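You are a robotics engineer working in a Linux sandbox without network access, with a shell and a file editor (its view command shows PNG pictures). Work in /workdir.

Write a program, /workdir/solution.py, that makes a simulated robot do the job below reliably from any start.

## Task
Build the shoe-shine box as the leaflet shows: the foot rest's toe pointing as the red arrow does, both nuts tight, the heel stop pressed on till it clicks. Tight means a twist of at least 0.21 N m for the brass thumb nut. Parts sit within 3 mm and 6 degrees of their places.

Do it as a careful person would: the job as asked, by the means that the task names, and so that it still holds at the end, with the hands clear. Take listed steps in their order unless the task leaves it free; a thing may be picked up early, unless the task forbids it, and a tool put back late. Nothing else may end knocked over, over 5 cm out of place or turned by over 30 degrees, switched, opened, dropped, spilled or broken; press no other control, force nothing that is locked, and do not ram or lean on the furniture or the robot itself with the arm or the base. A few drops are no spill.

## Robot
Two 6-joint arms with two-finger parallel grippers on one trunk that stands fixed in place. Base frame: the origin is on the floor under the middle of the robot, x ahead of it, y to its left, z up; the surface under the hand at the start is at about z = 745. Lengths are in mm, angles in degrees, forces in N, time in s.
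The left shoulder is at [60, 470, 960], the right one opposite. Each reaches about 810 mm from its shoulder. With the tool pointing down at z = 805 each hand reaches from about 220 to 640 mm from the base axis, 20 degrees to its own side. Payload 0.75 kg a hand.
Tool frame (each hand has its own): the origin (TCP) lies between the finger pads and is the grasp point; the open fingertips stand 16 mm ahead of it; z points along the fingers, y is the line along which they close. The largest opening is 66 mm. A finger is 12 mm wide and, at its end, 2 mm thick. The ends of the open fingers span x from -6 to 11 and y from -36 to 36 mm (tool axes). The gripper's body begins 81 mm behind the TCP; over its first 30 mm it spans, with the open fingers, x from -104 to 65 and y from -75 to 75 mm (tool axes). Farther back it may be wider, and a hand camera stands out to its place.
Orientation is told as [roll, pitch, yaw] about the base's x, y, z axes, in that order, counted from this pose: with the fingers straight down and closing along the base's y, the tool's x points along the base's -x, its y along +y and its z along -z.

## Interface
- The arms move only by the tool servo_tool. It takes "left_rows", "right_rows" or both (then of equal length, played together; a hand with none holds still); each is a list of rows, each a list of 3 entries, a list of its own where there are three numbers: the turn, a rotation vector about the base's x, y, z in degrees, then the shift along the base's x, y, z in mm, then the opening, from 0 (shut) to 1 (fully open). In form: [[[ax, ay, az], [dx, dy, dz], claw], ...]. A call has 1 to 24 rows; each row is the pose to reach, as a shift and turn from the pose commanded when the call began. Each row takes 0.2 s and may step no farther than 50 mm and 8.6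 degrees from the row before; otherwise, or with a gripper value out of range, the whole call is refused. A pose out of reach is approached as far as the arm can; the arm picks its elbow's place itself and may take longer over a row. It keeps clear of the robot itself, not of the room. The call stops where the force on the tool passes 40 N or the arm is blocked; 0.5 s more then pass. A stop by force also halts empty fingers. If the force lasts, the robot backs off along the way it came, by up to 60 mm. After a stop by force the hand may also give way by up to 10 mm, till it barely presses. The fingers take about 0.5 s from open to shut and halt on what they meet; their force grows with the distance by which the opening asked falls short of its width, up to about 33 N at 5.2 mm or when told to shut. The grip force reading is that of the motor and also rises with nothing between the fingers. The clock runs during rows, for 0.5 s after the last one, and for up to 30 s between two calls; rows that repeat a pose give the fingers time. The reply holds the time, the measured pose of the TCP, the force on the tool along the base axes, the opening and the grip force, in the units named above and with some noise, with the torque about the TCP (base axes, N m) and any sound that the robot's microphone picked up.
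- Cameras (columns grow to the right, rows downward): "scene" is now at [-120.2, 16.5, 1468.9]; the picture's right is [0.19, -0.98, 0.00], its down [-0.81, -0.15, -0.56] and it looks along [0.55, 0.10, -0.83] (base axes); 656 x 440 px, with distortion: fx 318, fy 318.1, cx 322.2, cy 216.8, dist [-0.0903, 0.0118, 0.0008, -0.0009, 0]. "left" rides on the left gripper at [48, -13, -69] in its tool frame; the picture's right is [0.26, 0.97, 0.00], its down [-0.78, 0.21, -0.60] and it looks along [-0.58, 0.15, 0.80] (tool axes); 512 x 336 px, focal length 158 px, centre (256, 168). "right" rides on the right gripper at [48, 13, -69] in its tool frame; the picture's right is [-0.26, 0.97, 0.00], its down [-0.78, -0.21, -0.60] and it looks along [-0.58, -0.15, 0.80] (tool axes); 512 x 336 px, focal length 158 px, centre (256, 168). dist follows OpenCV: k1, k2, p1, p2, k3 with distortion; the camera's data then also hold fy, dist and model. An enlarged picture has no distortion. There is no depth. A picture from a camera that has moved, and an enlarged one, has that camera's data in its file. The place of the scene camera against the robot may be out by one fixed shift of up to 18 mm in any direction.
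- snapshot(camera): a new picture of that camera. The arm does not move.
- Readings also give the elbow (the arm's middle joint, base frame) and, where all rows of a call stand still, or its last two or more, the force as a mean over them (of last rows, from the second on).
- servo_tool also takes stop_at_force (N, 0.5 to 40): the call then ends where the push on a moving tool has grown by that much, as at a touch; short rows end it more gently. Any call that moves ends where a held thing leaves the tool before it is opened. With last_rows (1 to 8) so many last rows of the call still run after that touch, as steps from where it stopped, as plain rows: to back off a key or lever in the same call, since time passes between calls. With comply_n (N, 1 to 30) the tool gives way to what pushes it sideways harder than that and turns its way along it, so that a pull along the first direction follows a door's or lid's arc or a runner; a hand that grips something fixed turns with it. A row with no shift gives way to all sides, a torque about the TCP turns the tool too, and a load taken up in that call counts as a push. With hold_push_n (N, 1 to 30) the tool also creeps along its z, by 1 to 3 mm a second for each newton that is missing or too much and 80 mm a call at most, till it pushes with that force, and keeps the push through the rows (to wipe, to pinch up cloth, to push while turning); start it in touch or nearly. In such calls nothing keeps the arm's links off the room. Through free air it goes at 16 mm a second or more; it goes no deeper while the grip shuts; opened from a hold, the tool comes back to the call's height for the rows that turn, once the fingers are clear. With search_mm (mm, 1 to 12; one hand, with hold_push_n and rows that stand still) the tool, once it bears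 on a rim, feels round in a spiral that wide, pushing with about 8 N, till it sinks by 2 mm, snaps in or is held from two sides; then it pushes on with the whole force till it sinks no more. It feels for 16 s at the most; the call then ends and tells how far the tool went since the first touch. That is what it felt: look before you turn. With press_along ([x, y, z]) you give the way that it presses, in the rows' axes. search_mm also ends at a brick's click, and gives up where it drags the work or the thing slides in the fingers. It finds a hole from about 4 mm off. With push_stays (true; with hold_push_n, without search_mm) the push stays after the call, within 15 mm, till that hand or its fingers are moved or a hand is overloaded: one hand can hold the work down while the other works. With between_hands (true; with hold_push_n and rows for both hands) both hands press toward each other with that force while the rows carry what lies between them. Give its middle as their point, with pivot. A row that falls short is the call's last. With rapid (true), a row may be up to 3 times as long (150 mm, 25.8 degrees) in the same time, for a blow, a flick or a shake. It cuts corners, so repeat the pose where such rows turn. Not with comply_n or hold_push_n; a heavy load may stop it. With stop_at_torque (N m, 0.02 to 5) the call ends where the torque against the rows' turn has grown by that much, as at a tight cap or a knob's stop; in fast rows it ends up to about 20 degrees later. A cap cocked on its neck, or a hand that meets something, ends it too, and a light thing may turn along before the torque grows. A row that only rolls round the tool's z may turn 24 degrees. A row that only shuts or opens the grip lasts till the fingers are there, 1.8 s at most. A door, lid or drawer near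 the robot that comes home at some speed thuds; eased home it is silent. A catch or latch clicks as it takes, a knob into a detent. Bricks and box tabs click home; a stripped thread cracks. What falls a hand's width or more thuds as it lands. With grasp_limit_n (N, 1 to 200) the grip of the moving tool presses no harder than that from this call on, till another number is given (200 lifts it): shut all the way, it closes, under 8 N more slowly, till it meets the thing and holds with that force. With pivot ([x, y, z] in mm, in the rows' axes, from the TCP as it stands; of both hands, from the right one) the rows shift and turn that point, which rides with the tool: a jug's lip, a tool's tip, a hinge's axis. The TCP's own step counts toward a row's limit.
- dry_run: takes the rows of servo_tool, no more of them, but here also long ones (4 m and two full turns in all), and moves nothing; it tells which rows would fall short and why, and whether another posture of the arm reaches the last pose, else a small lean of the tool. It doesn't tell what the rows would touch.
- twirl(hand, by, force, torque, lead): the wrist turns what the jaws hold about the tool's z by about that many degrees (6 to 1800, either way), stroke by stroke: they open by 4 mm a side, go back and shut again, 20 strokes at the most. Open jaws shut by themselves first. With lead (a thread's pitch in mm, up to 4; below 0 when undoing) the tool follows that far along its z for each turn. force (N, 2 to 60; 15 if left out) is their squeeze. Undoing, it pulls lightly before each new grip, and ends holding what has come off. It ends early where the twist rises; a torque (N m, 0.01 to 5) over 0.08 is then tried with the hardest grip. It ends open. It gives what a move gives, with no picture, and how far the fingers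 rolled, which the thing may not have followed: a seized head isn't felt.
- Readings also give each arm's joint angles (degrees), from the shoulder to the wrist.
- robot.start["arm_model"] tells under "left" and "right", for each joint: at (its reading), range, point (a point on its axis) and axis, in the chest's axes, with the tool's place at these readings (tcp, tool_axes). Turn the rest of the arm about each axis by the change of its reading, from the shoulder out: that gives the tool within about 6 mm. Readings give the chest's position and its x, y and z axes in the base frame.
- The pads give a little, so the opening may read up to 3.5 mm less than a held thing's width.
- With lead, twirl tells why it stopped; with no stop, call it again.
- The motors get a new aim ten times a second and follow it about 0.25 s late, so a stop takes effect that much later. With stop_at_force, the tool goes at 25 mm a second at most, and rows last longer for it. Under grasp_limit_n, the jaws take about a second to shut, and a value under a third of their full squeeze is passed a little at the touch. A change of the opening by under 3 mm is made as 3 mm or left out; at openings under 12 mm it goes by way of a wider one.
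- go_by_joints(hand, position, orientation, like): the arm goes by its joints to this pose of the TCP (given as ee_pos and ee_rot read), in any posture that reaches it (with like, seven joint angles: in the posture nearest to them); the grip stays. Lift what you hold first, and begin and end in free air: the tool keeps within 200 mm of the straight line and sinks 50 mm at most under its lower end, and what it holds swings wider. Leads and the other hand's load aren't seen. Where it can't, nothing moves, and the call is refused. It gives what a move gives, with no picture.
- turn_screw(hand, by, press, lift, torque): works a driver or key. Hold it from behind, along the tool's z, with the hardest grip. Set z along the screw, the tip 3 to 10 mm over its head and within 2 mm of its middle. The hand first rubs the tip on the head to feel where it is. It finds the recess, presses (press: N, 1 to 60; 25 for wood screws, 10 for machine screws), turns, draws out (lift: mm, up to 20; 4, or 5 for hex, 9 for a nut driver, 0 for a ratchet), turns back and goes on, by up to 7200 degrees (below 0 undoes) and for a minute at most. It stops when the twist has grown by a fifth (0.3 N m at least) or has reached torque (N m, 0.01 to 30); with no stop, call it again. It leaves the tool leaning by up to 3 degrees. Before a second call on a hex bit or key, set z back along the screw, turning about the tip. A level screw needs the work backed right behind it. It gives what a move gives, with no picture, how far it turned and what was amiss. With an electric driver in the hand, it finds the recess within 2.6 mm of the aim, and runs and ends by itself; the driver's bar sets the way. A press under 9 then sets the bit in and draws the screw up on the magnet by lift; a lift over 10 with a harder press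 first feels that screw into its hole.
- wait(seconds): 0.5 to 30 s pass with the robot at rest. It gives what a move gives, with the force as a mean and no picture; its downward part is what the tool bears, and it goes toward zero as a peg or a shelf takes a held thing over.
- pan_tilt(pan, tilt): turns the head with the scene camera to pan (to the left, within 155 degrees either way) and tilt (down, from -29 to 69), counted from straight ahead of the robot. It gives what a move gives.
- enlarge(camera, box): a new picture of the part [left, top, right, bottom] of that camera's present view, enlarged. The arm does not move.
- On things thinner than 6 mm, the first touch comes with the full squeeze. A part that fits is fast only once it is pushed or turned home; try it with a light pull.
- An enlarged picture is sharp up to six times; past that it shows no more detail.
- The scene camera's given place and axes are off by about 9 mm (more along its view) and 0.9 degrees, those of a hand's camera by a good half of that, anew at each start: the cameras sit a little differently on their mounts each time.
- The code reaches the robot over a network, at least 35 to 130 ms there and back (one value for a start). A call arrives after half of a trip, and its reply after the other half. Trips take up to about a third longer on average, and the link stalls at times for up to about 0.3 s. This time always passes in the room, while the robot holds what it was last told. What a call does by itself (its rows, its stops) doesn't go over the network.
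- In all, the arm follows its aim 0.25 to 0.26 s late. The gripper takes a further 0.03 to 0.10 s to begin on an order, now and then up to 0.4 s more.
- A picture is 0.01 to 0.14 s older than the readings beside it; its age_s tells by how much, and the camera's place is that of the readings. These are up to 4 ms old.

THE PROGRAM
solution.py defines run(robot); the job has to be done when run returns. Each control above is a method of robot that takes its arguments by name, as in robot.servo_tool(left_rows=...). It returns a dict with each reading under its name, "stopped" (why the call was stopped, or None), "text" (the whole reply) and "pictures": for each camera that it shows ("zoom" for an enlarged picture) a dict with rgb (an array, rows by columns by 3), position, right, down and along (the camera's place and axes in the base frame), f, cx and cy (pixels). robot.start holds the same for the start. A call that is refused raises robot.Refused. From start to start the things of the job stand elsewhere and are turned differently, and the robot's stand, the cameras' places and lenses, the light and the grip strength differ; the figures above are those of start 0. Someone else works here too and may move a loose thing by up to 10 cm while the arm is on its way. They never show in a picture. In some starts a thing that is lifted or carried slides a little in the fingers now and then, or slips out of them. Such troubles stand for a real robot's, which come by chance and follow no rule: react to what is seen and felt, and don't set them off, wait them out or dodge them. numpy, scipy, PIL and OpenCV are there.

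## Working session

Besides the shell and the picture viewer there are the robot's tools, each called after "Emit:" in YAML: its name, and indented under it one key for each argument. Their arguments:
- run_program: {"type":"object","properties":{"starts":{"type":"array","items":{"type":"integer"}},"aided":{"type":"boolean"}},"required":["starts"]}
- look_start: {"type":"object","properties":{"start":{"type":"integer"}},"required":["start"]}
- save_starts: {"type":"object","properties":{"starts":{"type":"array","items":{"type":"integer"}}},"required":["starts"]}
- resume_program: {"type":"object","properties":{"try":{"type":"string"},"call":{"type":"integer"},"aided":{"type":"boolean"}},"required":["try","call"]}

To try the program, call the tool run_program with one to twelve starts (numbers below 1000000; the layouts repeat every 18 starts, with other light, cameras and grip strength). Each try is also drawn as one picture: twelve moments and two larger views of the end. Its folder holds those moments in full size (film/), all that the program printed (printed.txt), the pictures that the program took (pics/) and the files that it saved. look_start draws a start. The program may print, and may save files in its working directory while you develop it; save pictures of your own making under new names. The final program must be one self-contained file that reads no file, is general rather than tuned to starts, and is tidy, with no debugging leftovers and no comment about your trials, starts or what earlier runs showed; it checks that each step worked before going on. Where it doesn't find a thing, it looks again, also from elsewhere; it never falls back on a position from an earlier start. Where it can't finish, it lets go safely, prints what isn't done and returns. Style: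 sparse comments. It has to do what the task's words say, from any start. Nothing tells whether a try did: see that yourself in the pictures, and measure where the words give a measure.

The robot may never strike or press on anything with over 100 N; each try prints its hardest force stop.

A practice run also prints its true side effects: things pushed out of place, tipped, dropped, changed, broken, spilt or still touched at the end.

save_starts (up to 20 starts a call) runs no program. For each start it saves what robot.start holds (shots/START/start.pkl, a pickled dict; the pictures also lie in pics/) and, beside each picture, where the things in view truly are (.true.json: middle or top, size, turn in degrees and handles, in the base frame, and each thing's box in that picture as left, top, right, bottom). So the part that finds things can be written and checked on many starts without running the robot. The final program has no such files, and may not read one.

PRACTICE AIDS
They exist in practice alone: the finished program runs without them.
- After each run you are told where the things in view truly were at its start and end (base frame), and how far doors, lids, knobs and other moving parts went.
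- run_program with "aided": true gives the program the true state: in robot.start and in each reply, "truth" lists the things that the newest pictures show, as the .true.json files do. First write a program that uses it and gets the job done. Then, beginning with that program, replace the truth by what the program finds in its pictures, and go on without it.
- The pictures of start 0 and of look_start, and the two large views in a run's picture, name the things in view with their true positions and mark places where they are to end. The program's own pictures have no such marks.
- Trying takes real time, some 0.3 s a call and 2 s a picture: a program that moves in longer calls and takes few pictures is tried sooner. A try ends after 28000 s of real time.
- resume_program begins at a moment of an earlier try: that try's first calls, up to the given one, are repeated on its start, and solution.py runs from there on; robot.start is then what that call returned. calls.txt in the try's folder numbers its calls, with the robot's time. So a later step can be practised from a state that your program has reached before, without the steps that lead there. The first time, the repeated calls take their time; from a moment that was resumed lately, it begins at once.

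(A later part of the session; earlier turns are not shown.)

```bash
cd /workdir; cat src/g_sight.py src/i_job.py
```

```text
# ---------------------------------------------------------------- knowing where things are

OFFSET_SPREAD = np.array([0.9, 0.5, 0.7, 2.3, 1.6, 2.2]) * DEG
TOOL_SPREAD = spread(1.5, 0.4)


def around(point, radius, height=0.0):
    return np.asarray(point) + np.array([(a * radius, b * radius, z) for a, b in CORNERS for z in (0, height)])


def outline(thing, margin=0.0):
    return apply(thing.world, box(*zip(thing.model.low - margin, thing.model.high + margin), 0)[0])


def shift_between(A, B, model):
    return norm(apply(A, model.body) - apply(B, model.body), axis=1).max()


class Bench(Rig):
    """The robot with its knowledge of the table."""

    def __init__(self, robot):
        super().__init__(robot)
        self.floor, self.leaflet, self.rack = (Frame(EYE, kind=k) for k in ("floor", "leaflet", "rack"))
        self.things, self.lost, self.shunned, self.table, self.looks = [], [], [], None, Counter()
        self.ready = self.surveyed = False

    def present(self):
        return [t for t in self.things if not set(t.chain()) & set(self.lost)]

    def lose(self, thing):
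        """The next survey looks for the thing, and elsewhere than where it was thought to be."""
        thing.attach(None)
        self.lost.append(thing)
        self.shunned.append(thing.world)

    def obstacles(self, arm):
        return [t for t in self.present() if t is not arm.held] + self.other(arm).solids()

    def travel(self, arm, M, alone=True):
        """Goes to a pose by a free way; when working alone, the other arm makes room if it has to."""
        goal, other = arm.ik(M, True), self.other(arm)
        if goal is None:
            raise Setback("the %s arm doesn't reach" % arm.name)
        path = arm.route(goal, self.obstacles(arm))
        if alone and (path is None or apart((arm, other), (goal, other.q)) < 45):
            self.park(other)
            path = arm.route(goal, self.obstacles(arm))
        self.follow(arm, path)
        if arm.adrift:
            self.reset(arm)
        arm.bias = EYE
        arm.read(self.reply)

    def park(self, arm):
        M = pose((200, 700 * arm.side, 1060), rot_z(59 * DEG * arm.side) @ DOWN)
        if norm(arm.tool.world[:3, 3] - M[:3, 3]) > 60:
            self.travel(arm, M, False)

    def sweep_both(self, x, y, z, yaw):
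        goals = [arm.ik(pose((x, y * arm.side, z), rot_z(yaw * DEG * arm.side) @ DOWN)) for arm in self.arms]
        n = max(len(arm.sweep(arm.q, q)) for arm, q in zip(self.arms, goals))
        starts = [arm.reading for arm in self.arms]
        self.send({arm: arm.aims([*np.linspace(arm.q, q, n + 1)[1:], q]) for arm, q in zip(self.arms, goals)})
        for arm, start in zip(self.arms, starts):
            arm.learn(start)

    @staticmethod
    def overlook(arm, point, distance, pitch, swing=0, roll=0, off=17):
        """A tool pose whose camera sees the point from this far, `pitch` degrees off the plumb."""
        R = rot_z(heading(arm, point) + swing * DEG) @ rot_y(-pitch * DEG) @ DOWN @ rot_z(roll * DEG) @ rot_y(off * DEG)
        return pose(point - R @ (arm.mount[:3, 3] + distance * rot_y(-off * DEG)[:, 2]), R)

    def viewpoints(self, arm, point, distance, lowest):
        """Free poses above `lowest` that show the point, the steepest first."""
        obstacles = self.obstacles(arm)
        for pitch, farther in itertools.product(range(10, 75, 10), (1, 1.25)):
            M = self.overlook(arm, point, distance * farther, pitch)
            q = arm.ik(M)
            if q is not None and M[2, 3] > lowest and q[2] > 22 * DEG and arm.clearance(q, 66, obstacles) > 25:
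                yield M

    def calibrate_mounts(self):
        """Places each hand camera against its own fingers."""
        self.sweep_both(280, 520, 1020, -20)
        cameras, pairs = {arm: Frame(arm.mount, arm.tool) for arm in self.arms}, {arm: [] for arm in self.arms}
        for opening in (26, 46, 66):
            for arm in self.arms:
                arm.opening = opening
            self.send({arm: [arm.aim] * 3 for arm in self.arms})
            for arm in self.arms:
                picture = self.enlarge(arm.name, np.array([[96, 90], [416, 300]]), HAND_SIZE)
                pairs[arm].append((View(picture, cameras[arm]), Frame(EYE, arm.tool, fingers(arm.width, FINGER))))
        for arm, camera in cameras.items():
            fit(pairs[arm], {camera: spread(3.5, 0.6)}, reach=50, rounds=(14,))
            fit(pairs[arm], {camera: spread(2, 0.3)}, reach=14)
            arm.mount = camera.local

    def table_view(self):
        boxes = [box(x, y, (TABLE_Z, 830), 0)[0] for x in ((230, 540), (500, 860)) for y in ((-600, -170), (-200, 250), (220, 680))]
        return self.scene_view(mosaic([self.scene_picture(b) for b in boxes]))

    def first_survey(self):
        self.sweep_both(200, 700, 1060, 59)
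        self.robot.pan_tilt(pan=(0, 8, -8)[self.looks[self.head] % 3], tilt=48)
        self.looks[self.head] += 1
        self.lens = self.robot.snapshot(camera="scene")["pictures"]["scene"]
        axes = Rotation.from_matrix(np.c_[self.lens["right"], self.lens["down"], self.lens["along"]]).as_matrix()
        self.head.local = pose(self.lens["position"], axes)
        view, floor, leaflet, rack = self.table_view(), self.floor, self.leaflet, self.rack
        view.cloth = self.cloth = cloth_hue(view)
        floor.local = next(Survey(view).poses(floor, [], 1), EYE)
        if floor.local is EYE:
            raise Setback("the floor of the box is not in sight")
        fit([(view, floor)], {self.head: spread((9, 9, 14), 0.7), floor: loose(floor, 6, 4)}, [], 25, (8, 5, 4))
        floor.local = by_arrow(floor, [view])
        survey = Survey(view)
        leaflet.local = survey.leaflet()
        fit([(view, leaflet)], {leaflet: loose(leaflet, 12, 1.5)}, [], 30, (6,))
        self.things = [floor, leaflet, rack] + [Frame(flat(x, 0, 6, np.pi / 2), rack, kind=kind) for x, kind in RACK_SLOTS]
        self.lost = locate([rack], self.things, survey)
        known = self.present()
        fit([(view, t) for t in known], {self.head: spread(3, 0.3), **{t: loose(t, 2, 1) for t in known if not t.parent}}, known)
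        parts = [Frame(EYE, kind=kind) for kind, count in KIT.items() for _ in range(count)]
        self.things += parts
        self.table = survey.table
        self.lost = locate(self.lost + parts, self.things, Survey(view, self.table))

    def floor_sightings(self, arm):
        """Views of the floor from unlike postures, each with the joint readings."""
        centre, sightings = apply(self.floor.world, (0, 0, 21)), []
        for swing, roll, pitch in ((0, 0, 35), (-25, 60, 50), (25, 130, 25), (0, 0, 60), (25, -60, 45), (-25, -130, 30)):
            for more, distance in itertools.product((0, 8, -8, 16, 24), (340, 300, 400)):
                M = self.overlook(arm, centre, distance, pitch + more, swing, roll)
                q = arm.ik(M)
                if q is not None and arm.strain(q) < 2.5 and M[2, 3] > 950 and arm.clearance(q, 66, self.obstacles(arm), None, 60) > 55:
                    self.follow(arm, arm.sweep(arm.q, q))
                    view = self.hand_view(arm, around(centre, 180))
                    view.frame.parent = view.blockers[0].parent = Frame(arm.tool.world)
                    sightings.append((arm, arm.reading, view))
                    break
        self.follow(arm, arm.sweep(arm.q, arm.ik(pose((200, 700 * arm.side, 1060), rot_z(59 * DEG * arm.side) @ DOWN))))
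        arm.cloth = np.median([cloth_hue(view) for _, _, view in sightings], axis=0)
        return sightings

    def calibrate_joints(self):
        """Finds the joint offsets with which both arms see the floor in one place, and moves the survey there."""
        floor, things = self.floor, self.present()
        sightings = [s for arm in self.arms for s in self.floor_sightings(arm)]
        for doubt, reach in ((1, 45), (0.3, 16), (0.1, None)):
            seen = []
            for arm, reading, view in sightings:
                tool, J = view.frame.parent, arm.jacobian(reading) * OFFSET_SPREAD
                tool.local, view.cloth = arm.fk(reading + arm.offsets), arm.cloth
                cov = doubt ** 2 * (J @ J.T + np.diag(spread(6, 0.5) ** 2)) + np.diag(TOOL_SPREAD ** 2)
                if fit([(view, floor)], {tool: cov}, things, reach, (8, 5))[0][0].share() > 0.4:
                    seen.append((arm, reading, tool.local))
            if min(sum(s[0] is arm for s in seen) for arm in self.arms) < 2:
                raise Setback("the hand cameras don't find the floor of the box")

            def misses(x):
                offsets = {arm: x[6 * k:6 * k + 6] * OFFSET_SPREAD for k, arm in enumerate(self.arms)}
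                G = floor.world @ flat(10 * x[12], 10 * x[13], 0, x[14] * DEG) @ inv(floor.world)
                r = [untwist(inv(arm.fk(reading + offsets[arm])) @ G @ M) / spread(0.9, 0.25) for arm, reading, M in seen]
                return np.concatenate([x] + [v / (1 + v @ v / 25) ** 0.25 for v in r]), offsets, G

            _, offsets, G = misses(least_squares(lambda x: misses(x)[0], np.zeros(15)).x)
            for frame in [self.head] + [t for t in self.things if not t.parent]:
                frame.local = G @ frame.local
            self.table = (self.table @ G[:2, :2].T + G[:2, 3]).astype(np.float32)
            for arm in self.arms:
                arm.offsets = offsets[arm]
                arm.read(self.reply)
        floor.local = by_arrow(floor, [view for _, _, view in sightings])

    def prepare(self):
        for arm in self.arms:
            self.reset(arm)
        self.calibrate_mounts()
        self.first_survey()
        self.calibrate_joints()
        before = self.floor.world
        self.resurvey()
        if shift_between(before, self.floor.world, self.floor.model) > 8:
            raise Setback("the floor of the box moved while the arms were calibrated on it")
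        self.ready = True

    def resurvey(self):
        """Checks the things on the table against a new view from above, and looks for those that are gone."""
        for arm in self.arms:
            self.park(arm)
        view = self.table_view()
        for thing in [t for t in self.present() if t.parent is None and t is not self.leaflet]:
            before = thing.local
            if colour_share(view, thing, self.present())[1] > 0.35:
                if judge(thing, self.present(), [view], 8) < 0.4:
                    self.lost.append(thing)
                if shift_between(before, thing.local, thing.model) < 5:
                    thing.local = before
        if self.lost:
            self.lost = locate(self.lost, self.things, Survey(view, self.table), self.shunned)
        self.shunned, self.surveyed = [], True
        self.search()

    def search(self):
        """Looks over the table with the hand cameras until nothing is lost."""
        points = [np.array([x, y, TABLE_Z]) for x in (310, 520, 730) for y in range(-450, 700, 220)]
        while self.lost and points:
            last = (self.rack if self.lost[0].local is EYE else self.lost[0]).world[:3, 3]
            point = points.pop(np.argmin(norm(points - last, axis=1)))
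            arm = self.arms[int(point[1] < 0)]
            M = None if arm.held else next(self.viewpoints(arm, point, 320, 930), None)
            if M is not None:
                self.travel(arm, M)
                self.lost = locate(self.lost, self.things, Survey(self.hand_view(arm, around(point, 160, 80)), self.table))

    def sight(self, arm, views, subjects, free, reach=None):
        """Fits the free frames and the arm's tool to the subjects in the views; returns how well each subject fits."""
        things = self.present()
        subjects = [t for t in things if set(subjects) & set(t.chain())]
        arm.tool.local = arm.fk(arm.q)
        free = {arm.tool: TOOL_SPREAD, **free, **{v.frame.chain()[-1]: spread(1, 0.15) for v in views if v.frame.parent is not arm.tool}}
        edges, _ = fit([(v, t) for v in views for t in subjects], free, things, reach)
        arm.bias = inv(arm.fk(arm.q)) @ arm.tool.local
        return {t: sum(e.support() for e in edges if e.thing is t) / max(sum(e.count for e in edges if e.thing is t), 12) for t in subjects}

    def turn_post(self, post, views):
        """Gives the post the quarter turn in which its grooves are seen."""
        start, trials = post.local, []
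        for turn in QUARTER_TURNS:
            post.local = start @ turn
            edges = [Edges(view, post, self.present(), 4, 3000) for view in views]
            trials.append((sum(e.support(2) - 0.4 * e.count for e in edges), post.local))
        post.local = max(trials, key=lambda t: t[0])[1]

    def refit_post(self, post, view, reach):
        start, trials = post.local, []
        upright = [flat(0, 0, 0, a * DEG) for a in (0, 22, 45, -22)]
        for turn in upright if post.world[2, 2] > 0.7 else (EYE, pose((0, 0, 112), rot_x(np.pi))):
            post.local = start @ turn
            judge(post, self.present(), [view], reach)
            self.turn_post(post, [view])
            trials.append((judge(post, self.present(), [view], reach // 2), post.local))
        post.local = max(trials, key=lambda t: t[0])[1]

    def inspect(self, arm, thing):
        """Refits a resting thing from the hand camera; tells whether it is still about where it was."""
        base, before, kept = thing.parent or thing, thing.world, {t: t.local for t in thing.chain()}
        view = self.hand_view(arm, outline(thing, 14))
        reach = int(min(10 * view.f / norm(view.frame.world[:3, 3] - apply(before, thing.model.centre)), 50))
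        if base.kind == "post":
            self.refit_post(thing, view, reach)
        else:
            judge(base, self.present(), [view], reach)
        free = {base: loose(base, 3, 3, *leeway(base))}
        if thing is not base:
            free[thing] = spread((6, 0.4, 0.1), (1.5, 0.1, 0.4)) if base is self.rack else spread(1.5, 2)
        share = self.sight(arm, [view], [base], free, 10)[thing]
        least = 0.2 if thing.kind in WALLS else max(0.5 - 0.05 * self.looks[thing], 0.35)
        self.looks[thing] += 1
        if share > least and colour_share(view, thing, self.present())[0] > 0.45:
            return shift_between(before, thing.world, thing.model) < 9 and (norm(arm.bias[:3, 3]) < 5 or self.looks[thing] > 2)
        for frame, local in kept.items():
            frame.local = local
        arm.bias = EYE
        arm.read(self.reply)
        if thing is base:
            view = self.hand_view(arm, around(before[:3, 3], 130 + thing.model.radius, 60))
            if not locate([thing], self.present(), Survey(view, self.table)):
                return False
        if thing is base or self.looks[thing] > 2:
            self.lose(thing)
        raise Setback("the %s is not where it was" % thing.kind)


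# ---------------------------------------------------------------- the job

SITES = {side: flat(302, 110 * side, TABLE_Z, np.pi / 2) for side in SIGNS}


class Job(Shop):

    def __init__(self, robot):
        super().__init__(robot)
        self.steps, self.site, self.site_pose, self.setbacks = leaflet_steps(), None, EYE, 0

    def undone(self):
        return [step.kind for group in self.steps for step in group if not step.done]

    def open_steps(self, kind=None):
        """What is left of the leaflet's first unfinished step, or of the step for this kind."""
        groups = ([step for step in group if not step.done and kind in (None, step.kind)] for group in self.steps)
        return next((group for group in groups if group), [])

    def staging(self, thing, moves, keep_off=()):
        steps = self.open_steps(thing.kind)
        site = SITES[steps[0].side] @ HALF_TURNS[int(yaw_of(self.floor.world) < 0)]
        floor = self.floor.world if self.site == steps[0].side else site
        keep_off = list(keep_off) + [M for side, M in SITES.items() if side < (self.site or 2)]
        return staged_move(self.arms, moves, thing, floor, steps, self.present(), self.table, keep_off)

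    def shift(self, thing, move):
        """Makes a planned move: to a place in the box or to a spot on the table."""
        if move.arm.held or self.approach(move.arm, thing, move.grasp):
            if not move.arm.held:
                self.pick(move.arm, thing, move.grasp)
            if isinstance(move.target, tuple):
                self.insert(move.arm, *move.target)
            else:
                self.put(move.arm, move.target)

    def bring_floor(self, worker):
        """Carries the box to where the worker reaches it well, after clearing its way."""
        if stretch(worker, self.floor.world) > 550:
            legs, in_way = floor_move(self.arms, worker, self.floor, self.present()) or ([], [])
            if not legs and self.setbacks < 2:
                raise Setback("the box can't be brought within reach")
            for thing in in_way:
                move = self.staging(thing, picks(self.arms, thing, self.present()), [M for poses, _ in legs for M in poses[::2]])
                if move:
                    return self.shift(thing, move)
            if not self.surveyed:
                return self.resurvey()
            for poses, holds in legs:
                self.carry(poses, holds)
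            if in_way:
                self.resurvey()
        self.site, self.site_pose = worker.side, self.floor.world

    def place_one(self, steps):
        """Fits the handiest part, or first brings it to a better place."""
        things, floor, fitted = self.present(), self.floor.world, [step.part for group in self.steps for step in group]
        parts = [t for t in things if t.kind == steps[0].kind and t not in fitted]
        if not parts:
            raise Setback("no %s is to be found" % steps[0].kind)
        parts = [t for t in parts if t.parent is self.floor] or parts
        options = {t: picks(self.arms, t, things) for t in parts}
        direct = [(m, t) for t in parts for m in [direct_move(options[t], t, floor, steps, things)] if m]
        move, thing = min(direct, key=lambda o: o[0].cost, default=(None, None))
        if steps[0].kind not in WALLS and (move is None or move.cost > 1.5):
            for t in [thing] if move else sorted(parts, key=lambda t: options[t][0].cost if options[t] else np.inf):
                staged = self.staging(t, options[t])
                if staged and (move is None or staged.cost + 0.3 < move.cost):
                    return self.shift(t, staged)
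        if move:
            return self.shift(thing, move)
        for thing in parts:
            stroke = rake_move(self.arms, thing, things)
            if stroke:
                return self.rake(thing, stroke)
        if self.setbacks % 2:
            self.lose(parts[0])
        raise Setback("no %s can be taken" % steps[0].kind)

    def as_held(self, arm):
        return [Move(0, arm, arm.grasp._replace(pose=inv(arm.held.local), cost=0), None)]

    def go_on_with(self, arm):
        """Plans anew for a part that is still in the hand."""
        thing, steps, move = arm.held, self.open_steps(), None
        if thing.kind == steps[0].kind and self.site == steps[0].side:
            move = direct_move(self.as_held(arm), thing, self.floor.world, steps, self.present() if thing.kind not in WALLS else [])
        arm.tries += 1
        if move and arm.tries < 3:
            self.shift(thing, move)
        else:
            self.set_aside(arm)

    def set_aside(self, arm):
        """Sets the held part on a free spot, or back where it was taken."""
        thing, (parent, local) = arm.held, arm.origin
        move = thing.kind not in WALLS and self.staging(thing, self.as_held(arm))
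        if move:
            self.put(arm, move.target)
        elif parent is not self.floor:
            self.put(arm, Frame(local, parent).world)
            thing.parent, thing.local = parent, local
        else:
            raise Setback("there is no place for the %s" % thing.kind)

    def advance(self):
        if not self.ready:
            return self.prepare()
        steps = self.open_steps()
        if shift_between(self.site_pose, self.floor.world, self.floor.model) > 25:
            self.site = None
        for arm in self.arms:
            if arm.held:
                return self.go_on_with(arm)
        if self.site != steps[0].side:
            return self.bring_floor(self.arms[steps[0].side < 0])
        for step in steps:
            if step.part:
                return self.tighten(step) if step.kind == "nut" else self.press_heel(step)
        self.place_one(steps)

    def build(self):
        trouble = False
        for _ in range(160):
            left = len(self.undone())
            if not left or self.setbacks > 8:
                break
            try:
                if trouble and self.ready:
                    self.recover()
                else:
                    self.advance()
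                trouble = False
            except Exception as setback:
                print("Setback:", setback)
                self.setbacks, trouble = self.setbacks + 1, True
            if len(self.undone()) < left:
                self.setbacks = 0

    def finish(self):
        for arm in self.arms:
            with suppress(Setback):
                if arm.held:
                    self.set_aside(arm)
                self.park(arm)
        left = Counter(self.undone())
        print("Not done: " + ", ".join("%s (%d)" % item for item in left.items()) if left else "The box is built.")


def run(robot):
    job = Job(robot)
    job.build()
    job.finish()
```

```bash
cd /workdir; cat src/h_work.py
```

```text
# ---------------------------------------------------------------- handling

STROKE, TIGHT = 140 * DEG, 0.28
IN_HAND = spread((1.5, 0.5, 1.5), (1, 2, 1))


def about(thing, point, sigmas):
    """Covariance, in a held thing's axes, of a doubt that is given in the tool's axes at a point of the tool."""
    M = inv(thing.local)
    R, c = M[:3, :3], apply(M, point)
    J = np.block([[R, np.cross(np.eye(3), c) @ R], [np.zeros((3, 3)), R]])
    return J @ np.diag(sigmas ** 2) @ J.T


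def askew(end, a, b):
    """The pose that moves the points `end` and `-end` by a and b."""
    return pose((a + b) / 2, rotmat(np.cross(end, a - b) / (2 * end @ end + 1e-9)))


def all_rolls(q):
    return [np.r_[q[:5], k * np.pi / 3] for k in range(6)]


class Shop(Bench):

    def look_pose(self, arm, G, thing=None):
        """A pose over a grasp from which the camera sees past the fingers, and all of a small thing."""
        obstacles, aim, points = self.obstacles(arm), apply(G, PAD), apply(G, PAD)[None]
        if thing and thing.model.radius < 65:
            aim, points = apply(thing.world, thing.model.centre), outline(thing)
        farther = 30 * (self.looks[thing] // 2 % 3)
        for back, more in sorted(itertools.product((0, 30, 65), (0, 20, 45, 80)), key=sum):
            for ease in (0, 0.25, 0.5):
                R = rotmat(ease * unit(np.cross(G[:3, 2], -UP)) * acos(-G[2, 2])) @ G[:3, :3]
                M = pose(aim - R @ (24, 0, 62 + back + farther) + more * UP, R)
                q = arm.ik(M, True)
                if q is not None:
                    p = apply(inv(arm.fk(q) @ arm.mount), points)
                    if (HAND_FOCUS * abs(p[:, :2]) < p[:, 2:] * HAND_SIZE / 2).all() and arm.clearance(q, arm.opening, obstacles, None, 13) > 12:
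                        return M
        return raised(G, 110)

    def approach(self, arm, thing, grasp):
        """Brings the open fingers over the thing; False if a close look shows that it lies otherwise."""
        arm.opening, self.surveyed = grasp.opening, False
        self.travel(arm, self.look_pose(arm, thing.world @ grasp.pose, thing))
        return self.inspect(arm, thing)

    def reach_down(self, arm, G):
        above = [arm.ik(backed(G, d) @ inv(arm.bias), True) for d in (45, 30, 16)]
        way = above[0] is not None and (arm.route(above[0], self.obstacles(arm)) or arm.sweep(arm.q, above[0], 20))
        self.follow(arm, way and way + above[1:])
        self.settle(arm, backed(G, 16), within=2.5)
        self.straight(arm, G, 6)
        self.settle(arm, G, within=2)

    def back_off(self, *arms):
        paths = {arm: [arm.q] for arm in arms}
        for arm, distance in itertools.product(arms, (1, 8, 18, 30, 45)):
            q = arm.ik(backed(arm.fk(arm.q), distance), True)
            paths[arm].append(paths[arm][-1] if q is None else q)
        self.send({arm: arm.aims(path[1:]) for arm, path in paths.items()})

    def pick(self, arm, thing, grasp):
        self.reach_down(arm, thing.world @ grasp.pose)
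        self.grip(arm, 0)
        if not grasp.width - 5 - 5 * (not grasp.fine) * (grasp.width > 28) < arm.width < grasp.width + 4:
            self.grip(arm, grasp.opening)
            self.back_off(arm)
            raise Setback("the fingers missed the %s" % thing.kind)
        self.relax(arm)
        self.hold(arm, thing, grasp)
        self.lift(arm)
        self.check_hold(arm)

    def lift(self, arm):
        """Draws the held thing straight up until it is free."""
        height = max(free_height(arm.held, self.present()) + 10, 20)
        if height > 45:
            self.shake(arm, [raised(arm.tool.world, h) for h in np.r_[1:height:3, [height] * 5]], 0.5)
        else:
            self.follow(arm, [arm.ik(raised(arm.fk(arm.q), h), True) for h in np.r_[1, 4:height:6, height]], False)

    def hold(self, arm, thing, grasp):
        """The fingers square and centre what they take."""
        arm.held, arm.held_width, arm.grasp, arm.origin, arm.tries = thing, arm.width, grasp, (thing.parent, thing.local), 0
        thing.attach(arm.tool)
        self.looks[thing] = 0
        if grasp.fine:
            miss = untwist(pose(-PAD) @ thing.local @ grasp.pose @ pose(PAD)) * [1, 0, 1, 0, 1, 0]
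            thing.local = pose(PAD) @ twist(miss) @ pose(-PAD) @ inv(grasp.pose)

    def check_hold(self, arm):
        thing = arm.held
        if not arm.gripping:
            raise Setback("the %s slipped out" % thing.kind)
        view, before = self.hand_view(arm, outline(thing, 8)), thing.local
        for scale, reach in ((1, 12), (3, 36), (6, 60)):
            doubt = IN_HAND * [scale, 1, scale, 1, scale, 1] if arm.grasp.fine else IN_HAND * scale
            edges, _ = fit([(view, thing)], {thing: about(thing, PAD, doubt)}, self.present(), reach)
            if edges[0].share() > 0.5:
                return
            thing.local = before

    def let_go(self, arm, parent=None):
        self.relax(arm)
        arm.held.attach(parent)
        arm.held = arm.target = None
        self.grip(arm, arm.held_width + arm.grasp.opening - arm.grasp.width)
        self.back_off(arm)

    def put(self, arm, M):
        """Sets the held thing down at this pose."""
        thing = arm.held
        self.travel(arm, raised(M, 20 if thing.kind in WALLS else 14) @ inv(thing.local))
        self.check_hold(arm)
        self.straight(arm, raised(M, 5) @ inv(thing.local), 6)
        self.straight(arm, raised(M, -5) @ inv(thing.local), 2.5, False)
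        self.let_go(arm)
        thing.local = rest_on(thing.kind, levelled(thing.world[:3, :3]), *apply(thing.world, thing.model.centre)[:2])

    def rake(self, thing, stroke):
        arm = stroke.arm
        if self.approach(arm, thing, stroke.grasp):
            self.reach_down(arm, thing.world @ stroke.grasp.pose)
            self.straight(arm, thing.world @ stroke.target, 6, False)
            self.back_off(arm)
            self.lost.append(thing)
            self.resurvey()

    def trace_slip(self, arm):
        """A part that slipped out is in its place if it was over it, where it lay if it was barely lifted, and else lost."""
        thing, target, (parent, local) = arm.held, arm.target, arm.origin
        self.let_go(arm)
        if target:
            step, M = target
            thing.parent, thing.local = self.floor, raised(M, step.proud)
            self.verify(arm, thing, step, thing.local)
        elif norm(thing.world[:3, 3] - Frame(local, parent).world[:3, 3]) < 60:
            thing.parent, thing.local = parent, local
        else:
            self.lost.append(thing)

    def recover(self):
        """Frees the hands after a setback and finds out anew where things are."""
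        for arm in self.arms:
            if arm.held:
                self.grip(arm, 0)
                if not arm.gripping:
                    self.trace_slip(arm)
                elif free_height(arm.held, self.present()) > 4:
                    self.lift(arm)
            arm.target = None
        self.resurvey()

    def stand_by(self, arm, *busy):
        """Sets the idle hand where its camera sees the box from the side, clear of the other arm's `busy` postures."""
        centre, things = apply(self.floor.world, (0, 0, 110)), self.present() + [s for q in busy for s in self.other(arm).solids(q)]
        for distance, pitch, swing in ((470, 62, -14), (420, 58, -14), (360, 52, -14), (300, 45, -25), (300, 45, -50), (280, 40, 0)):
            M = self.overlook(arm, centre, distance, pitch, swing * arm.side, 0, 2)
            q = arm.ik(M)
            if q is not None and arm.strain(q) < 4 and arm.clearance(q, 66, things, None, 56) > 55:
                if abs(q - arm.q).max() > 4 * DEG:
                    self.travel(arm, M)
                    self.relax(arm)
                return
        self.park(arm)

    def work_views(self, arm, thing, M):
        """Pictures from all three cameras of where a part meets its mates."""
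        model, things = thing.model, self.present()
        zone = np.vstack([apply(M, box(*zip(model.low - 22, np.minimum(model.high, (999, 999, 40)) + 12), 0)[0]), around(M[:3, 3], 60, -30)])
        views = [self.hand_view(arm, np.vstack([zone, outline(thing, 5)])), self.hand_view(self.other(arm), zone),
                 self.scene_view(self.scene_picture(zone), Frame(self.head.world))]
        still = [t for t in family(self.floor, things) if t is not thing]
        for view, frame in ((views[1], self.other(arm).tool), (views[2], views[2].frame)):
            fit([(view, t) for t in still], {frame: spread(2, 0.25)}, things, 24, (5,))
        return views

    def align(self, arm, goal):
        """Looks at the held part and the box together; returns how high the part's higher end is above its goal."""
        thing, floor = arm.held, self.floor
        views = self.work_views(arm, thing, floor.world @ goal)
        for again in (False, True):
            if again:
                self.check_hold(arm)
            shares = self.sight(arm, views, [thing, floor], {thing: about(thing, PAD, IN_HAND), floor: loose(floor, 2, 0.7, 0.05, 0.02)}, 16)
            if shares[thing] > 0.3 and arm.gripping:
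                break
        if max(shares[t] for t in shares if t is not thing) < 0.3:
            raise Setback("the box is not where it was")
        return self.height(thing, goal)

    def misses(self, thing, goal, points):
        return apply(inv(self.floor.world @ goal) @ thing.world, points) - points

    def height(self, thing, goal):
        return self.misses(thing, goal, thing.model.body * [1, 1, 0])[:, 2].max()

    def holding_at(self, arm, M):
        """The tool pose that holds the part at a pose in the floor's frame."""
        return self.floor.world @ M @ inv(arm.held.local)

    def thread_in(self, arm, M, gate):
        """Lowers the held part past a gate, one end after the other, trying round the place where it is seen."""
        goal, trim, pushes = raised(M, gate.height), np.zeros(3), 0
        for attempt in range(14):
            ends = self.misses(arm.held, goal, np.array([gate.end, -gate.end]))
            if ends[:, 2].max() < -2.2:
                return
            k = ends[:, 2].argmin()
            low, high, end = ends[k], ends[1 - k], gate.end * (1 - 2 * k)
            along, lead = unit(end), min(0.11 * norm(end), 8) * (gate.give > 0)
            if attempt:
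                trim = np.clip(trim - 0.4 * (high - aimed) * [1, 1, 0] - 0.4 * trim, -2.5, 2.5)
            aimed = trim + rot_z(2.4 * attempt)[:, 0] * min(0.5 * attempt ** 0.5, 1.6)
            sideways, push = aimed - along * (aimed @ along), along * gate.give * min(1 + 0.4 * pushes, 2.2)
            if low[2] < -1.8:
                pushes += 1
                keys = [(5, push - 4.5 * UP, push + sideways + 4 * UP), (14, push - 6 * UP, push + sideways - 6 * UP)]
            elif lead:
                back = sideways - along * gate.give
                keys = [(4, back + 4 * UP, back + (4 + lead) * UP), (11, back - 4 * UP, back + (lead - 4) * UP),
                        (3, push - 4.5 * UP, push + sideways + 2 * UP), (10, push - 6 * UP, push + sideways - 6 * UP)]
            else:
                keys = [(4, aimed + 4 * UP, aimed + 4 * UP), (15, aimed - 6 * UP, aimed - 6 * UP)]
            way = [np.array([low, high])]
            for rows, *key in keys + [(5, *keys[-1][1:])]:
                way += list(np.linspace(way[-1], key, rows + 1)[1:])
            self.shake(arm, [self.holding_at(arm, goal @ askew(end, *pair)) for pair in way[1:]], 1 + 0.06 * attempt)
            self.align(arm, goal)
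        if self.height(arm.held, goal) > -2:
            raise Setback("the %s doesn't go in" % arm.held.kind)

    def seat(self, arm, M):
        self.straight(arm, self.holding_at(arm, raised(M, -3)), 4, False)
        height = self.align(arm, M)
        for deeper in (3, 5, 6):
            if height < 1.8:
                break
            heights = np.r_[np.linspace(max(height - 4, -3), -deeper, 10), [-deeper] * 6]
            self.shake(arm, [self.holding_at(arm, raised(M, h)) for h in heights])
            before, height = height, self.align(arm, M)
            if height > before - 0.3:
                break

    def insert(self, arm, step, M):
        thing, floor, top = arm.held, self.floor, step.gates[0].height
        hover = self.holding_at(arm, step.aside @ raised(M, top + HOVER))
        q = arm.ik(hover, True)
        if q is None:
            raise Setback("the %s arm doesn't reach" % arm.name)
        if thing.kind == "nut":
            M = M @ flat(0, 0, 0, STROKE + q[5])
            hover = self.holding_at(arm, raised(M, top + HOVER))
        self.stand_by(self.other(arm), *(all_rolls(q) if thing.kind == "nut" else [q]))
        self.travel(arm, hover)
        self.check_hold(arm)
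        arm.target = step, M
        self.align(arm, raised(M, top))
        if step.aside[0, 3]:
            self.straight(arm, self.holding_at(arm, raised(M, top + 7)), 3)
        self.clicked = False
        for gate in step.gates:
            if self.height(thing, M) > gate.height + 16:
                self.straight(arm, self.holding_at(arm, raised(M, gate.height + 6)), 4, False)
                self.align(arm, raised(M, gate.height))
            self.thread_in(arm, M, gate)
        if thing.kind == "nut":
            turns = [M @ flat(0, 0, 3.5, -a) for a in np.linspace(0, 2 * STROKE, 39)]
            self.follow(arm, [arm.ik(self.holding_at(arm, turn) @ inv(arm.bias), True) for turn in turns], False)
        elif not step.proud:
            self.seat(arm, M)
        self.let_go(arm, floor)
        self.verify(arm, thing, step, raised(M, step.proud))

    def centre_on(self, arm, step, above=0.0):
        """Looks at a nut on its rod and sets the open fingers round it; returns how high it stands."""
        nut, floor, M = step.part, self.floor, step.poses[0]
        nut.local = raised(M, nut.local[2, 3] - M[2, 3])
        views = self.work_views(arm, nut, floor.world @ M)
        shares = self.sight(arm, views, [floor], {nut: spread((0.2, 0.2, 2), 0.3), floor: loose(floor, 2, 0.7, 0.05, 0.02)}, 16)
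        if max(share for thing, share in shares.items() if thing.kind == "bridge") < 0.35:
            raise Setback("the box is not where it was")
        if shares[nut] < 0.2:
            step.part = None
            raise Setback("the nut is not on its rod")
        self.settle(arm, pose(apply(floor.world @ M, (0, 0, 20.5 + above)), levelled(arm.tool.world[:3, :3])), within=1.2)
        return nut.local[2, 3] - M[2, 3]

    def twist_home(self, arm, goal):
        """Turns on in small steps; tells whether the twist reading got up to the goal."""
        twists = [0, 0]
        while len(twists) < 16 and arm.width > 27 and np.mean(twists[-3:]) < goal:
            self.roll(arm, 5 * DEG, stop_at_torque=0.6)
            twists.append(arm.twist)
        return np.mean(twists[-3:]) >= goal

    def tighten(self, step):
        """Runs a started nut down, stroke by stroke, and twists it tight."""
        point = apply(self.floor.world @ step.poses[0], (0, 0, 47))
        arm = self.arms[int(point[1] < 30)]
        q = arm.ik(pose(point, slanted(arm, point, 0, 0, -STROKE / DEG)), True)
        if q is None:
            raise Setback("the %s arm doesn't reach the nut" % arm.name)
        self.stand_by(self.other(arm), *all_rolls(q))
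        arm.opening = 39
        self.travel(arm, arm.fk(q))
        start = height = self.centre_on(arm, step, 26)
        self.centre_on(arm, step)
        friction, met, goal = [0.05], False, TIGHT
        for stroke in range(1, 19):
            self.grip(arm, 0)
            if arm.width < 26:
                met = True
            elif met and height < 1.8:
                step.done, goal = self.twist_home(arm, goal + np.mean(friction)), max(goal - 0.02, 0.23)
            else:
                self.roll(arm, 2 * STROKE, 12 * DEG, stop_at_torque=0.12)
                met = bool(self.reply["stopped"]) or arm.twist > 0.12 + np.mean(friction) or height < 0.6
            self.relax(arm)
            self.grip(arm, 39)
            if step.done or stroke > 4 and height > start - 0.7 > 5:
                break
            self.roll(arm, -STROKE - arm.q[5])
            friction.append(-arm.twist)
            if met or stroke % 2 == 0:
                height = self.centre_on(arm, step)
        self.back_off(arm)
        if not step.done:
            step.part = step.part if height < 5.5 else None
            raise Setback("a nut doesn't get tight")
        step.part.local = step.poses[0]

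    def reach_to_touch(self, arm, point, slant, opening, alone):
        """Brings the fingertips down on a point of the box; returns the posture."""
        arm.opening = opening
        self.travel(arm, raised(touch(arm, apply(self.floor.world, point), *slant), 35), alone)
        self.watch_floor(arm, point[0] / 70, 2, 0.7, 16)
        G = touch(arm, apply(self.floor.world, point), *slant)
        self.straight(arm, raised(G, 9))
        self.settle(arm, raised(G, 9))
        self.straight(arm, G, 3, False)
        return arm.q

    def press_heel(self, step):
        """One hand holds the foot rest down while the other presses the heel stop until it clicks."""
        heel, points = step.part, np.array([(45, 0, 180), (-77, 0, 199)])
        places = apply(self.floor.world, points)
        holder, presser = arms = self.arms[::1 if places[0, 1] > places[1, 1] else -1]
        hold, press = press_slants(arms, places)
        self.lean(holder, self.reach_to_touch(holder, points[0], hold, 18, True), np.linspace(1, 8, 5))
        try:
            q, force = self.reach_to_touch(presser, points[1], press, 0, False), 0
            while not self.clicked and force < 45 and presser.force[2] < 32:
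                self.lean(presser, q, force + np.arange(1, 4))
                force += 3
            self.lean(presser, q, np.linspace(force, 0, 6))
            self.back_off(presser)
        finally:
            self.relax(holder)
            self.back_off(holder)
        if not self.clicked:
            step.part = None
            self.stand_by(self.arms[0], self.arms[1].q)
            self.verify(self.arms[1], heel, step, raised(heel.local, step.poses[0][2, 3] + step.proud - heel.local[2, 3]))
            raise Setback("the heel stop doesn't click")
        heel.local, step.done = raised(heel.local, -step.proud), True

    def verify(self, arm, thing, step, M):
        """Ticks the step off if the part is seen in its place, or fits the pictures as well there as anywhere."""
        floor = self.floor
        views = self.work_views(arm, thing, floor.world @ M)
        for again in range(1 + (thing.kind == "post")):
            if again:
                self.turn_post(thing, views)
            share = self.sight(arm, views, [floor], {thing: spread(2.5, 2.5), floor: loose(floor, 2, 0.7, 0.05, 0.02)}, 16)[thing]
        found, miss = thing.local, inv(M) @ thing.local
        turn = acos(miss[2, 2]) if thing.kind in ROUND else norm(rotvec(miss[:3, :3]))
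        close = norm(apply(miss, thing.model.centre) - thing.model.centre) < 2.7 and turn < 5.5 * DEG
        supports = []
        for thing.local in (found, M):
            edges, _ = fit([(view, thing) for view in views], {thing: spread(0.15, 0.15)}, self.present())
            supports.append(sum(e.support() for e in edges))
        if share > 0.25 and (close or supports[1] > 0.95 * supports[0] and turn < 45 * DEG):
            step.part, step.done, thing.local = thing, not step.proud, M
        else:
            thing.local = found if share > 0.25 else M

    def carry(self, poses, holds):
        """Both hands lift the floor by its rods and take it through the poses."""
        floor, holds = self.floor, dict(zip(self.arms, holds))
        for arm, hold in holds.items():
            arm.opening = 26
            self.travel(arm, self.look_pose(arm, rod_grasp(arm, floor.world, *hold)), arm is self.arms[0])
            self.watch_floor(arm, hold[0], 2, 0.7, 16)
            self.reach_down(arm, rod_grasp(arm, floor.world, *hold))
        poses = [floor.world] + poses[1:]
        way = [raised(poses[0], h) for h in (1, 5, 10, 15)]
        for A, B in zip(poses, poses[1:]):
            n = int(shift_between(A, B, floor.model) / 14) + 1
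            way += [raised(blend(A, B, (k + 1) / n), 15) for k in range(n)]
        paths = {arm: [arm.ik(rod_grasp(arm, M, *hold) @ inv(arm.bias), True) for M in way] for arm, hold in holds.items()}
        try:
            for arm in self.arms:
                arm.opening = 0
            self.send({arm: [arm.aim] * 3 for arm in self.arms})
            if not all(1.5 < arm.width < 9 and all(q is not None for q in paths[arm]) for arm in self.arms):
                raise Setback("the hands can't carry the box")
            for part in (slice(4), slice(4, None)):
                self.send({arm: arm.aims(path[part]) for arm, path in paths.items()})
        finally:
            k = np.argmin(sum(norm(np.array([arm.q + 9 if q is None else q for q in path]) - arm.q, axis=1) for arm, path in paths.items()))
            floor.local = raised(way[k], TABLE_Z - way[k][2, 3])
            heights = np.linspace(way[k][2, 3] - TABLE_Z, -1, 6)
            self.send({arm: arm.aims([arm.ik(rod_grasp(arm, raised(floor.world, h), *hold) @ inv(arm.bias), True) for h in heights])
                       for arm, hold in holds.items()})
            for arm in self.arms:
                arm.opening = 26
            self.send({arm: [arm.aim_for(arm.q, 0)] * 3 for arm in self.arms})
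            self.back_off(*self.arms)
        for arm, hold in holds.items():
            self.watch_floor(arm, hold[0], 5, 2, 25)

    def watch_floor(self, arm, end, shift, turn, reach):
        floor = self.floor
        view = self.hand_view(arm, around(apply(floor.world, (70 * end, 0, 21)), 105, 110))
        if self.sight(arm, [view], [floor], {floor: loose(floor, shift, turn, 0.05, 0.02)}, reach)[floor] < 0.35:
            raise Setback("the box is not where it was")
```

```bash
cd /workdir; grep -h "heard" runs/0*/replies.txt | sed 's/[0-9.]\+/N/g' | sort | uniq -c | sort -rn | head -20; cat x/tail.py | head -150; cat x/survey.py
```

```text
      1 heard: thud
      1 heard: snap


# ======== DEV TAIL
import os, pickle, time, traceback, sys
np.set_printoptions(precision=2, suppress=True, linewidth=200)
DUMP = True
_U6 = np.array([1, 1, 1, DEG, DEG, DEG])
_S = {'n': 0, 'img': 0, 'depth': 0, 'shop': None, 'quiet': 0, 't': 0}
def log(*a):
    with open('log.txt', 'a') as f: print('%4d' % _S['n'], ' ' * _S['depth'], *a, file=f)
def p6(M): return '[%s]' % ' '.join('%.1f' % v for v in untwist(M) / _U6)
def pf(M): return '(%.1f %.1f %.1f y%.1f t%.1f)' % (*M[:3, 3], yaw_of(M) / DEG, acos(abs(M[2, 2])) / DEG)
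class _Robot:
    def __init__(s, r): s.r, s.start, s.Refused = r, r.start, r.Refused
    def __getattr__(s, k):
        f = getattr(s.r, k)
        def g(*a, **kw):
            _S['n'] += 1
            rep = f(*a, **kw)
            with open('replies.txt', 'a') as o: print(_S['n'], k, {x: y for x, y in kw.items() if 'rows' not in x}, rep.get('text'), file=o)
            if rep.get('stopped'): log('STOPPED', k, rep['stopped'])
            for line in (rep.get('text') or '').split('\n'):
                if any(w in line.lower() for w in ('sound', 'heard', 'click', 'thud')): log('SOUND', line[:150])
            _S['t'] = rep.get('time', _S['t'])
            if rep.get('truth') and rep.get('pictures'): _S['truth'] = rep['truth']
            return rep
        return g
def _draw(v, es):
    o = (255 * (np.clip(v.rgb[:, :, ::-1], 0, 255) / 255) ** .7).astype('u1').copy()
    for e in es:
        if e.view is v and e.count:
            for u, k in zip(e.uv, (e.weight * np.exp(-.5 * (e.offset / 1.3) ** 2)).max(1)):
                cv2.circle(o, tuple(np.round(u * 16).astype(int)), 6, (0, 255, 0) if k > .3 else (0, 0, 255), -1, cv2.LINE_8, 4)
    return o
_fit = fit
def fit(pairs, free, things=(), reach=None, rounds=(6, 4)):
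    before = {f: f.local for f in free}
    if DUMP and not _S['quiet'] and len(free) > 1:
        os.makedirs('dump', exist_ok=True); _P(open('dump/%03d.pkl' % (_S['img'] + 1), 'wb')).dump((pairs, free, list(things), reach))
    es, cov = _fit(pairs, free, things, reach, rounds)
    if not _S['quiet']:
        _S['img'] += 1; os.makedirs('ov', exist_ok=True)
        views = list(dict.fromkeys(v for v, _ in pairs))
        for k, v in enumerate(views): cv2.imwrite('ov/%03d_%d.jpg' % (_S['img'], k), _draw(v, es), [1, 88])
        sh = {}
        for e in es: sh.setdefault(e.thing, []).append(e)
        log('fit#%d' % _S['img'], ' '.join('%s:%.2f/%d' % ((t.kind or 'x')[:4], sum(e.support() for e in x) / max(sum(e.count for e in x), 1), sum(e.count for e in x)) for t, x in list(sh.items()) if sum(e.count for e in x) > 30),
            '|', ' '.join('%s%s' % ((f.kind or 'T')[:4], p6(inv(before[f]) @ f.local)) for f in list(free)[:3]))
    return es, cov
def _hush(f):
    def g(*a, **k):
        _S['quiet'] += 1
        try: return f(*a, **k)
        finally: _S['quiet'] -= 1
    return g
locate = _hush(locate); Bench.refit_post = _hush(Bench.refit_post)
def truth(self, point, *names):
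    self.scene_picture(around(point, 60, 30))
    for t in _S.get('truth', []):
        if any(n in t['name'] for n in names): log('TRUE', {k: v for k, v in t.items() if k not in ('box', 'size')})
def _short(x):
    if isinstance(x, Arm): return x.name[0].upper()
    if isinstance(x, Frame): return '%s%s' % (x.kind, pf(x.world))
    if isinstance(x, Grasp): return 'g' + pf(x.pose)
    if isinstance(x, Step): return x.kind
    if isinstance(x, np.ndarray) and x.shape == (4, 4): return pf(x)
    if isinstance(x, (bool, np.bool_, str, int, type(None))): return str(x)
    if isinstance(x, float): return '%.2f' % x
    return '.'
def _wrap(cls, name):
    f = getattr(cls, name)
    def g(self, *a, **k):
        log(name, *map(_short, a), 't%.0f c%.0f' % (_S['t'], time.process_time())); _S['depth'] += 1
        try:
            r = f(self, *a, **k)
            if isinstance(r, (bool, np.bool_, float)): log('->', _short(r))
            return r
        finally: _S['depth'] -= 1
    setattr(cls, name, g)
for _n in 'calibrate_mounts first_survey calibrate_joints inspect approach pick put insert verify carry bring_floor let_go thread_in seat tighten press_heel recover trace_slip set_aside lose reset search resurvey rake go_on_with park centre_on twist_home reach_to_touch'.split():
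    if hasattr(Job, _n): _wrap(Job, _n)
_print = print
def print(*a, **k):
    _print(*a, **k)
    if 'file' not in k: log('PRINT', *a)
    if a and isinstance(a[0], str) and a[0] == 'Setback:':
        if not isinstance(a[1], Setback): log(traceback.format_exc())
        _S['sb'] = _S.get('sb', 0) + 1
        if _S['sb'] >= globals().get('MOST_SETBACKS', 14): raise KeyboardInterrupt
_straight = Rig.straight
def _straight2(self, arm, M, *a, **k):
    _straight(self, arm, M, *a, **k)
    W = arm.tool.world; P = np.eye(4) if arm.held is None else arm.held.local
    log('  mv', 'miss', (W @ P)[:3, 3] - (M @ P)[:3, 3], rotvec(W[:3, :3] @ M[:3, :3].T) / DEG, 'F', arm.force, 'w', arm.width)
Rig.straight = _straight2
def _after(name):
    f = getattr(Rig, name)
    def g(self, arm, *a, **k):
        f(self, arm, *a, **k); log('  ' + name, arm.name[0], '%.0f' % (a[0] / DEG if name == 'roll' else a[1][-1]), 'twist %.2f' % arm.twist, 'F', arm.force, self.other(arm).force, 'w', arm.width, pf(inv(self.floor.world) @ arm.tool.world @ pose(TIP, DOWN)))
    setattr(Rig, name, g)
_after('roll'); _after('lean')
_send = Rig.send
def _send2(self, aims, **k):
    d = {a.name: dict(n=_S['n'] + 1, aim0=a.aim.copy(), r0=a.reading.copy(), track=np.array(t), slack=a.slack.copy(), play=a.play.copy(), off=a.offsets.copy(), held=a.held and a.held.kind, opening=a.opening, k=k) for a, t in aims.items()}
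    try: _send(self, aims, **k)
    finally:
        for a in aims: d[a.name].update(r1=a.reading.copy(), F=a.force, w=a.width)
        with open('moves.pkl', 'ab') as f: pickle.dump(d, f)
Rig.send = _send2
_align = Shop.align
def _align2(self, arm, goal, *a, **k):
    r = _align(self, arm, goal, *a, **k); log('  off', p6(inv(goal) @ inv(self.floor.world) @ arm.held.world)); return r
Shop.align = _align2
_verify = Job.verify
def _verify2(self, arm, thing, step, M):
    sight = self.sight
    def spy(*a, **k):
        r = sight(*a, **k); C = pose(thing.model.centre); log('  PLACED', thing.kind, p6(inv(M @ C) @ thing.local @ C), '%.2f' % r[thing]); return r
    self.sight = spy
    try: _verify(self, arm, thing, step, M)
    finally: del self.sight
    if step.part is None: log('  NOT ACCEPTED')
Job.verify = _verify2
class _P(pickle.Pickler):
    def persistent_id(s, o):
        if isinstance(o, Model): return ('m', ([k for k, m in {**MODELS, 'BODY': BODY, 'LINK': LINK, 'PLATE': BASE_PLATE.model}.items() if m is o] or [round(2 * o.solids[1][:, 1].min())])[0])
        if isinstance(o, np.ndarray) and o.ndim == 3 and o.size > 1e5: return ('i', cv2.imencode('.jpg', o.round().astype('u1'), [1, 98, cv2.IMWRITE_JPEG_SAMPLING_FACTOR, cv2.IMWRITE_JPEG_SAMPLING_FACTOR_444])[1].tobytes())
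        if o is EYE: return ('c', 'EYE')
        if isinstance(o, _Robot): return ('r', 0)
        if isinstance(o, type) and globals().get(o.__name__) is o and o.__name__ in ('View', 'Frame', 'Arm', 'Job', 'Grasp', 'Step', 'Move', 'Gate'): return ('c', o.__name__)
    def reducer_override(s, o):
        if type(o) in (View, Frame, Arm, Job, Step): return object.__new__, (type(o),), o.__dict__
        if type(o) in (Grasp, Gate, Move): return type(o), tuple(o)
        return NotImplemented
def load_state(path, robot=None):
    u = pickle.Unpickler(open(path, 'rb'))
    class U(pickle.Unpickler):
        def persistent_load(s, i): return cv2.imdecode(np.frombuffer(i[1], 'u1'), 1).astype('f4') if i[0] == 'i' else ({**MODELS, 'BODY': BODY, 'LINK': LINK, 'PLATE': BASE_PLATE.model}.get(i[1]) or blind_fingers(i[1])) if i[0] == 'm' else robot if i[0] == 'r' else globals()[i[1]]
    return U(open(path, 'rb')).load()
def _checkpoint(self, extra=None):
    os.makedirs('ck', exist_ok=True); rep = self.reply; self.reply = {k: v for k, v in rep.items() if k != 'pictures'}
    _P(open('ck/%d.pkl' % _S['n'], 'wb')).dump((self, _S['n'], extra or _S.get('extra'))); self.reply = rep; log('CK')
_advance = Job.advance
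def _advance2(self):
    if self.ready: _checkpoint(self)
    return _advance(self)
Job.advance = _advance2
def run(robot):
    r = _Robot(robot); _S['t'] = 0
    try:
"""survey.py [run ...]: first_survey on saved tiles against the truth"""
import sys,os,glob,json,pickle,time; sys.path.insert(0,os.environ.get('SOL','/workdir'))
import solution as S
from solution import *
S._S['quiet']=1; S.log=lambda *a:None
W=pickle.load(open('/workdir/x/worlds.pkl','rb'))
def pic(f): return dict(json.load(open(f[:-3]+'json')),rgb=np.clip(cv2.imread(f)[:,:,::-1]*float(os.environ.get('GAIN',1)),0,255).astype('u1'))
class B(Bench):
    def __init__(s,run):
        fs=sorted(glob.glob('/workdir/runs/%s/pics/*.png'%run)); k=[i for i,f in enumerate(fs) if f.endswith('_scene.png')][1]
        s.snap=pic(fs[k]); s.tiles=[pic(f) for f in fs[k+1:k+7]]
        s.robot=s; s.head=Frame(EYE); s.cloth=None; s.looks=Counter(); s.floor, s.leaflet, s.rack = (Frame(EYE, kind=k) for k in ("floor", "leaflet", "rack")); s.lost=[]
    def sweep_both(s,*a): pass
    def pan_tilt(s,**k): pass
    def snapshot(s,**k): return dict(pictures=dict(scene=s.snap))
    def table_view(s): s.v=View(mosaic(s.tiles),s.head,s.cloth,[BASE_PLATE]); return s.v
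for run in sys.argv[1:]:
    run=os.path.basename(run); b=B(run); t0=time.time(); b.first_survey(); T=W[int(run.split('start')[1])%18][0]
    G=[M for k,M in T if k=='floor'][0]@inv(b.floor.world); out=[]
    for t in b.things:
        if t.parent is None:
            if t in b.lost: out.append('%s LOST'%t.kind[:3]); continue
            d,M=min(((norm(apply(G@t.world,t.model.centre)-apply(M,t.model.centre)),M) for k,M in T if k==t.kind),key=lambda x:x[0],default=(0,G@t.world))
            flip=t.kind in('foot rest','rack') and (G@t.world)[:3,0]@M[:3,0]<0.9
            out.append('%s %s%s%s'%(t.kind[:3],'%.2f'%judge(t,b.present(),[b.v]) if t.kind!='leaflet' else '',' !%d'%d if d>9 else '',' FLIP' if flip else ''))
    print(run,'%.0fs'%(time.time()-t0),*out,flush=True)
```

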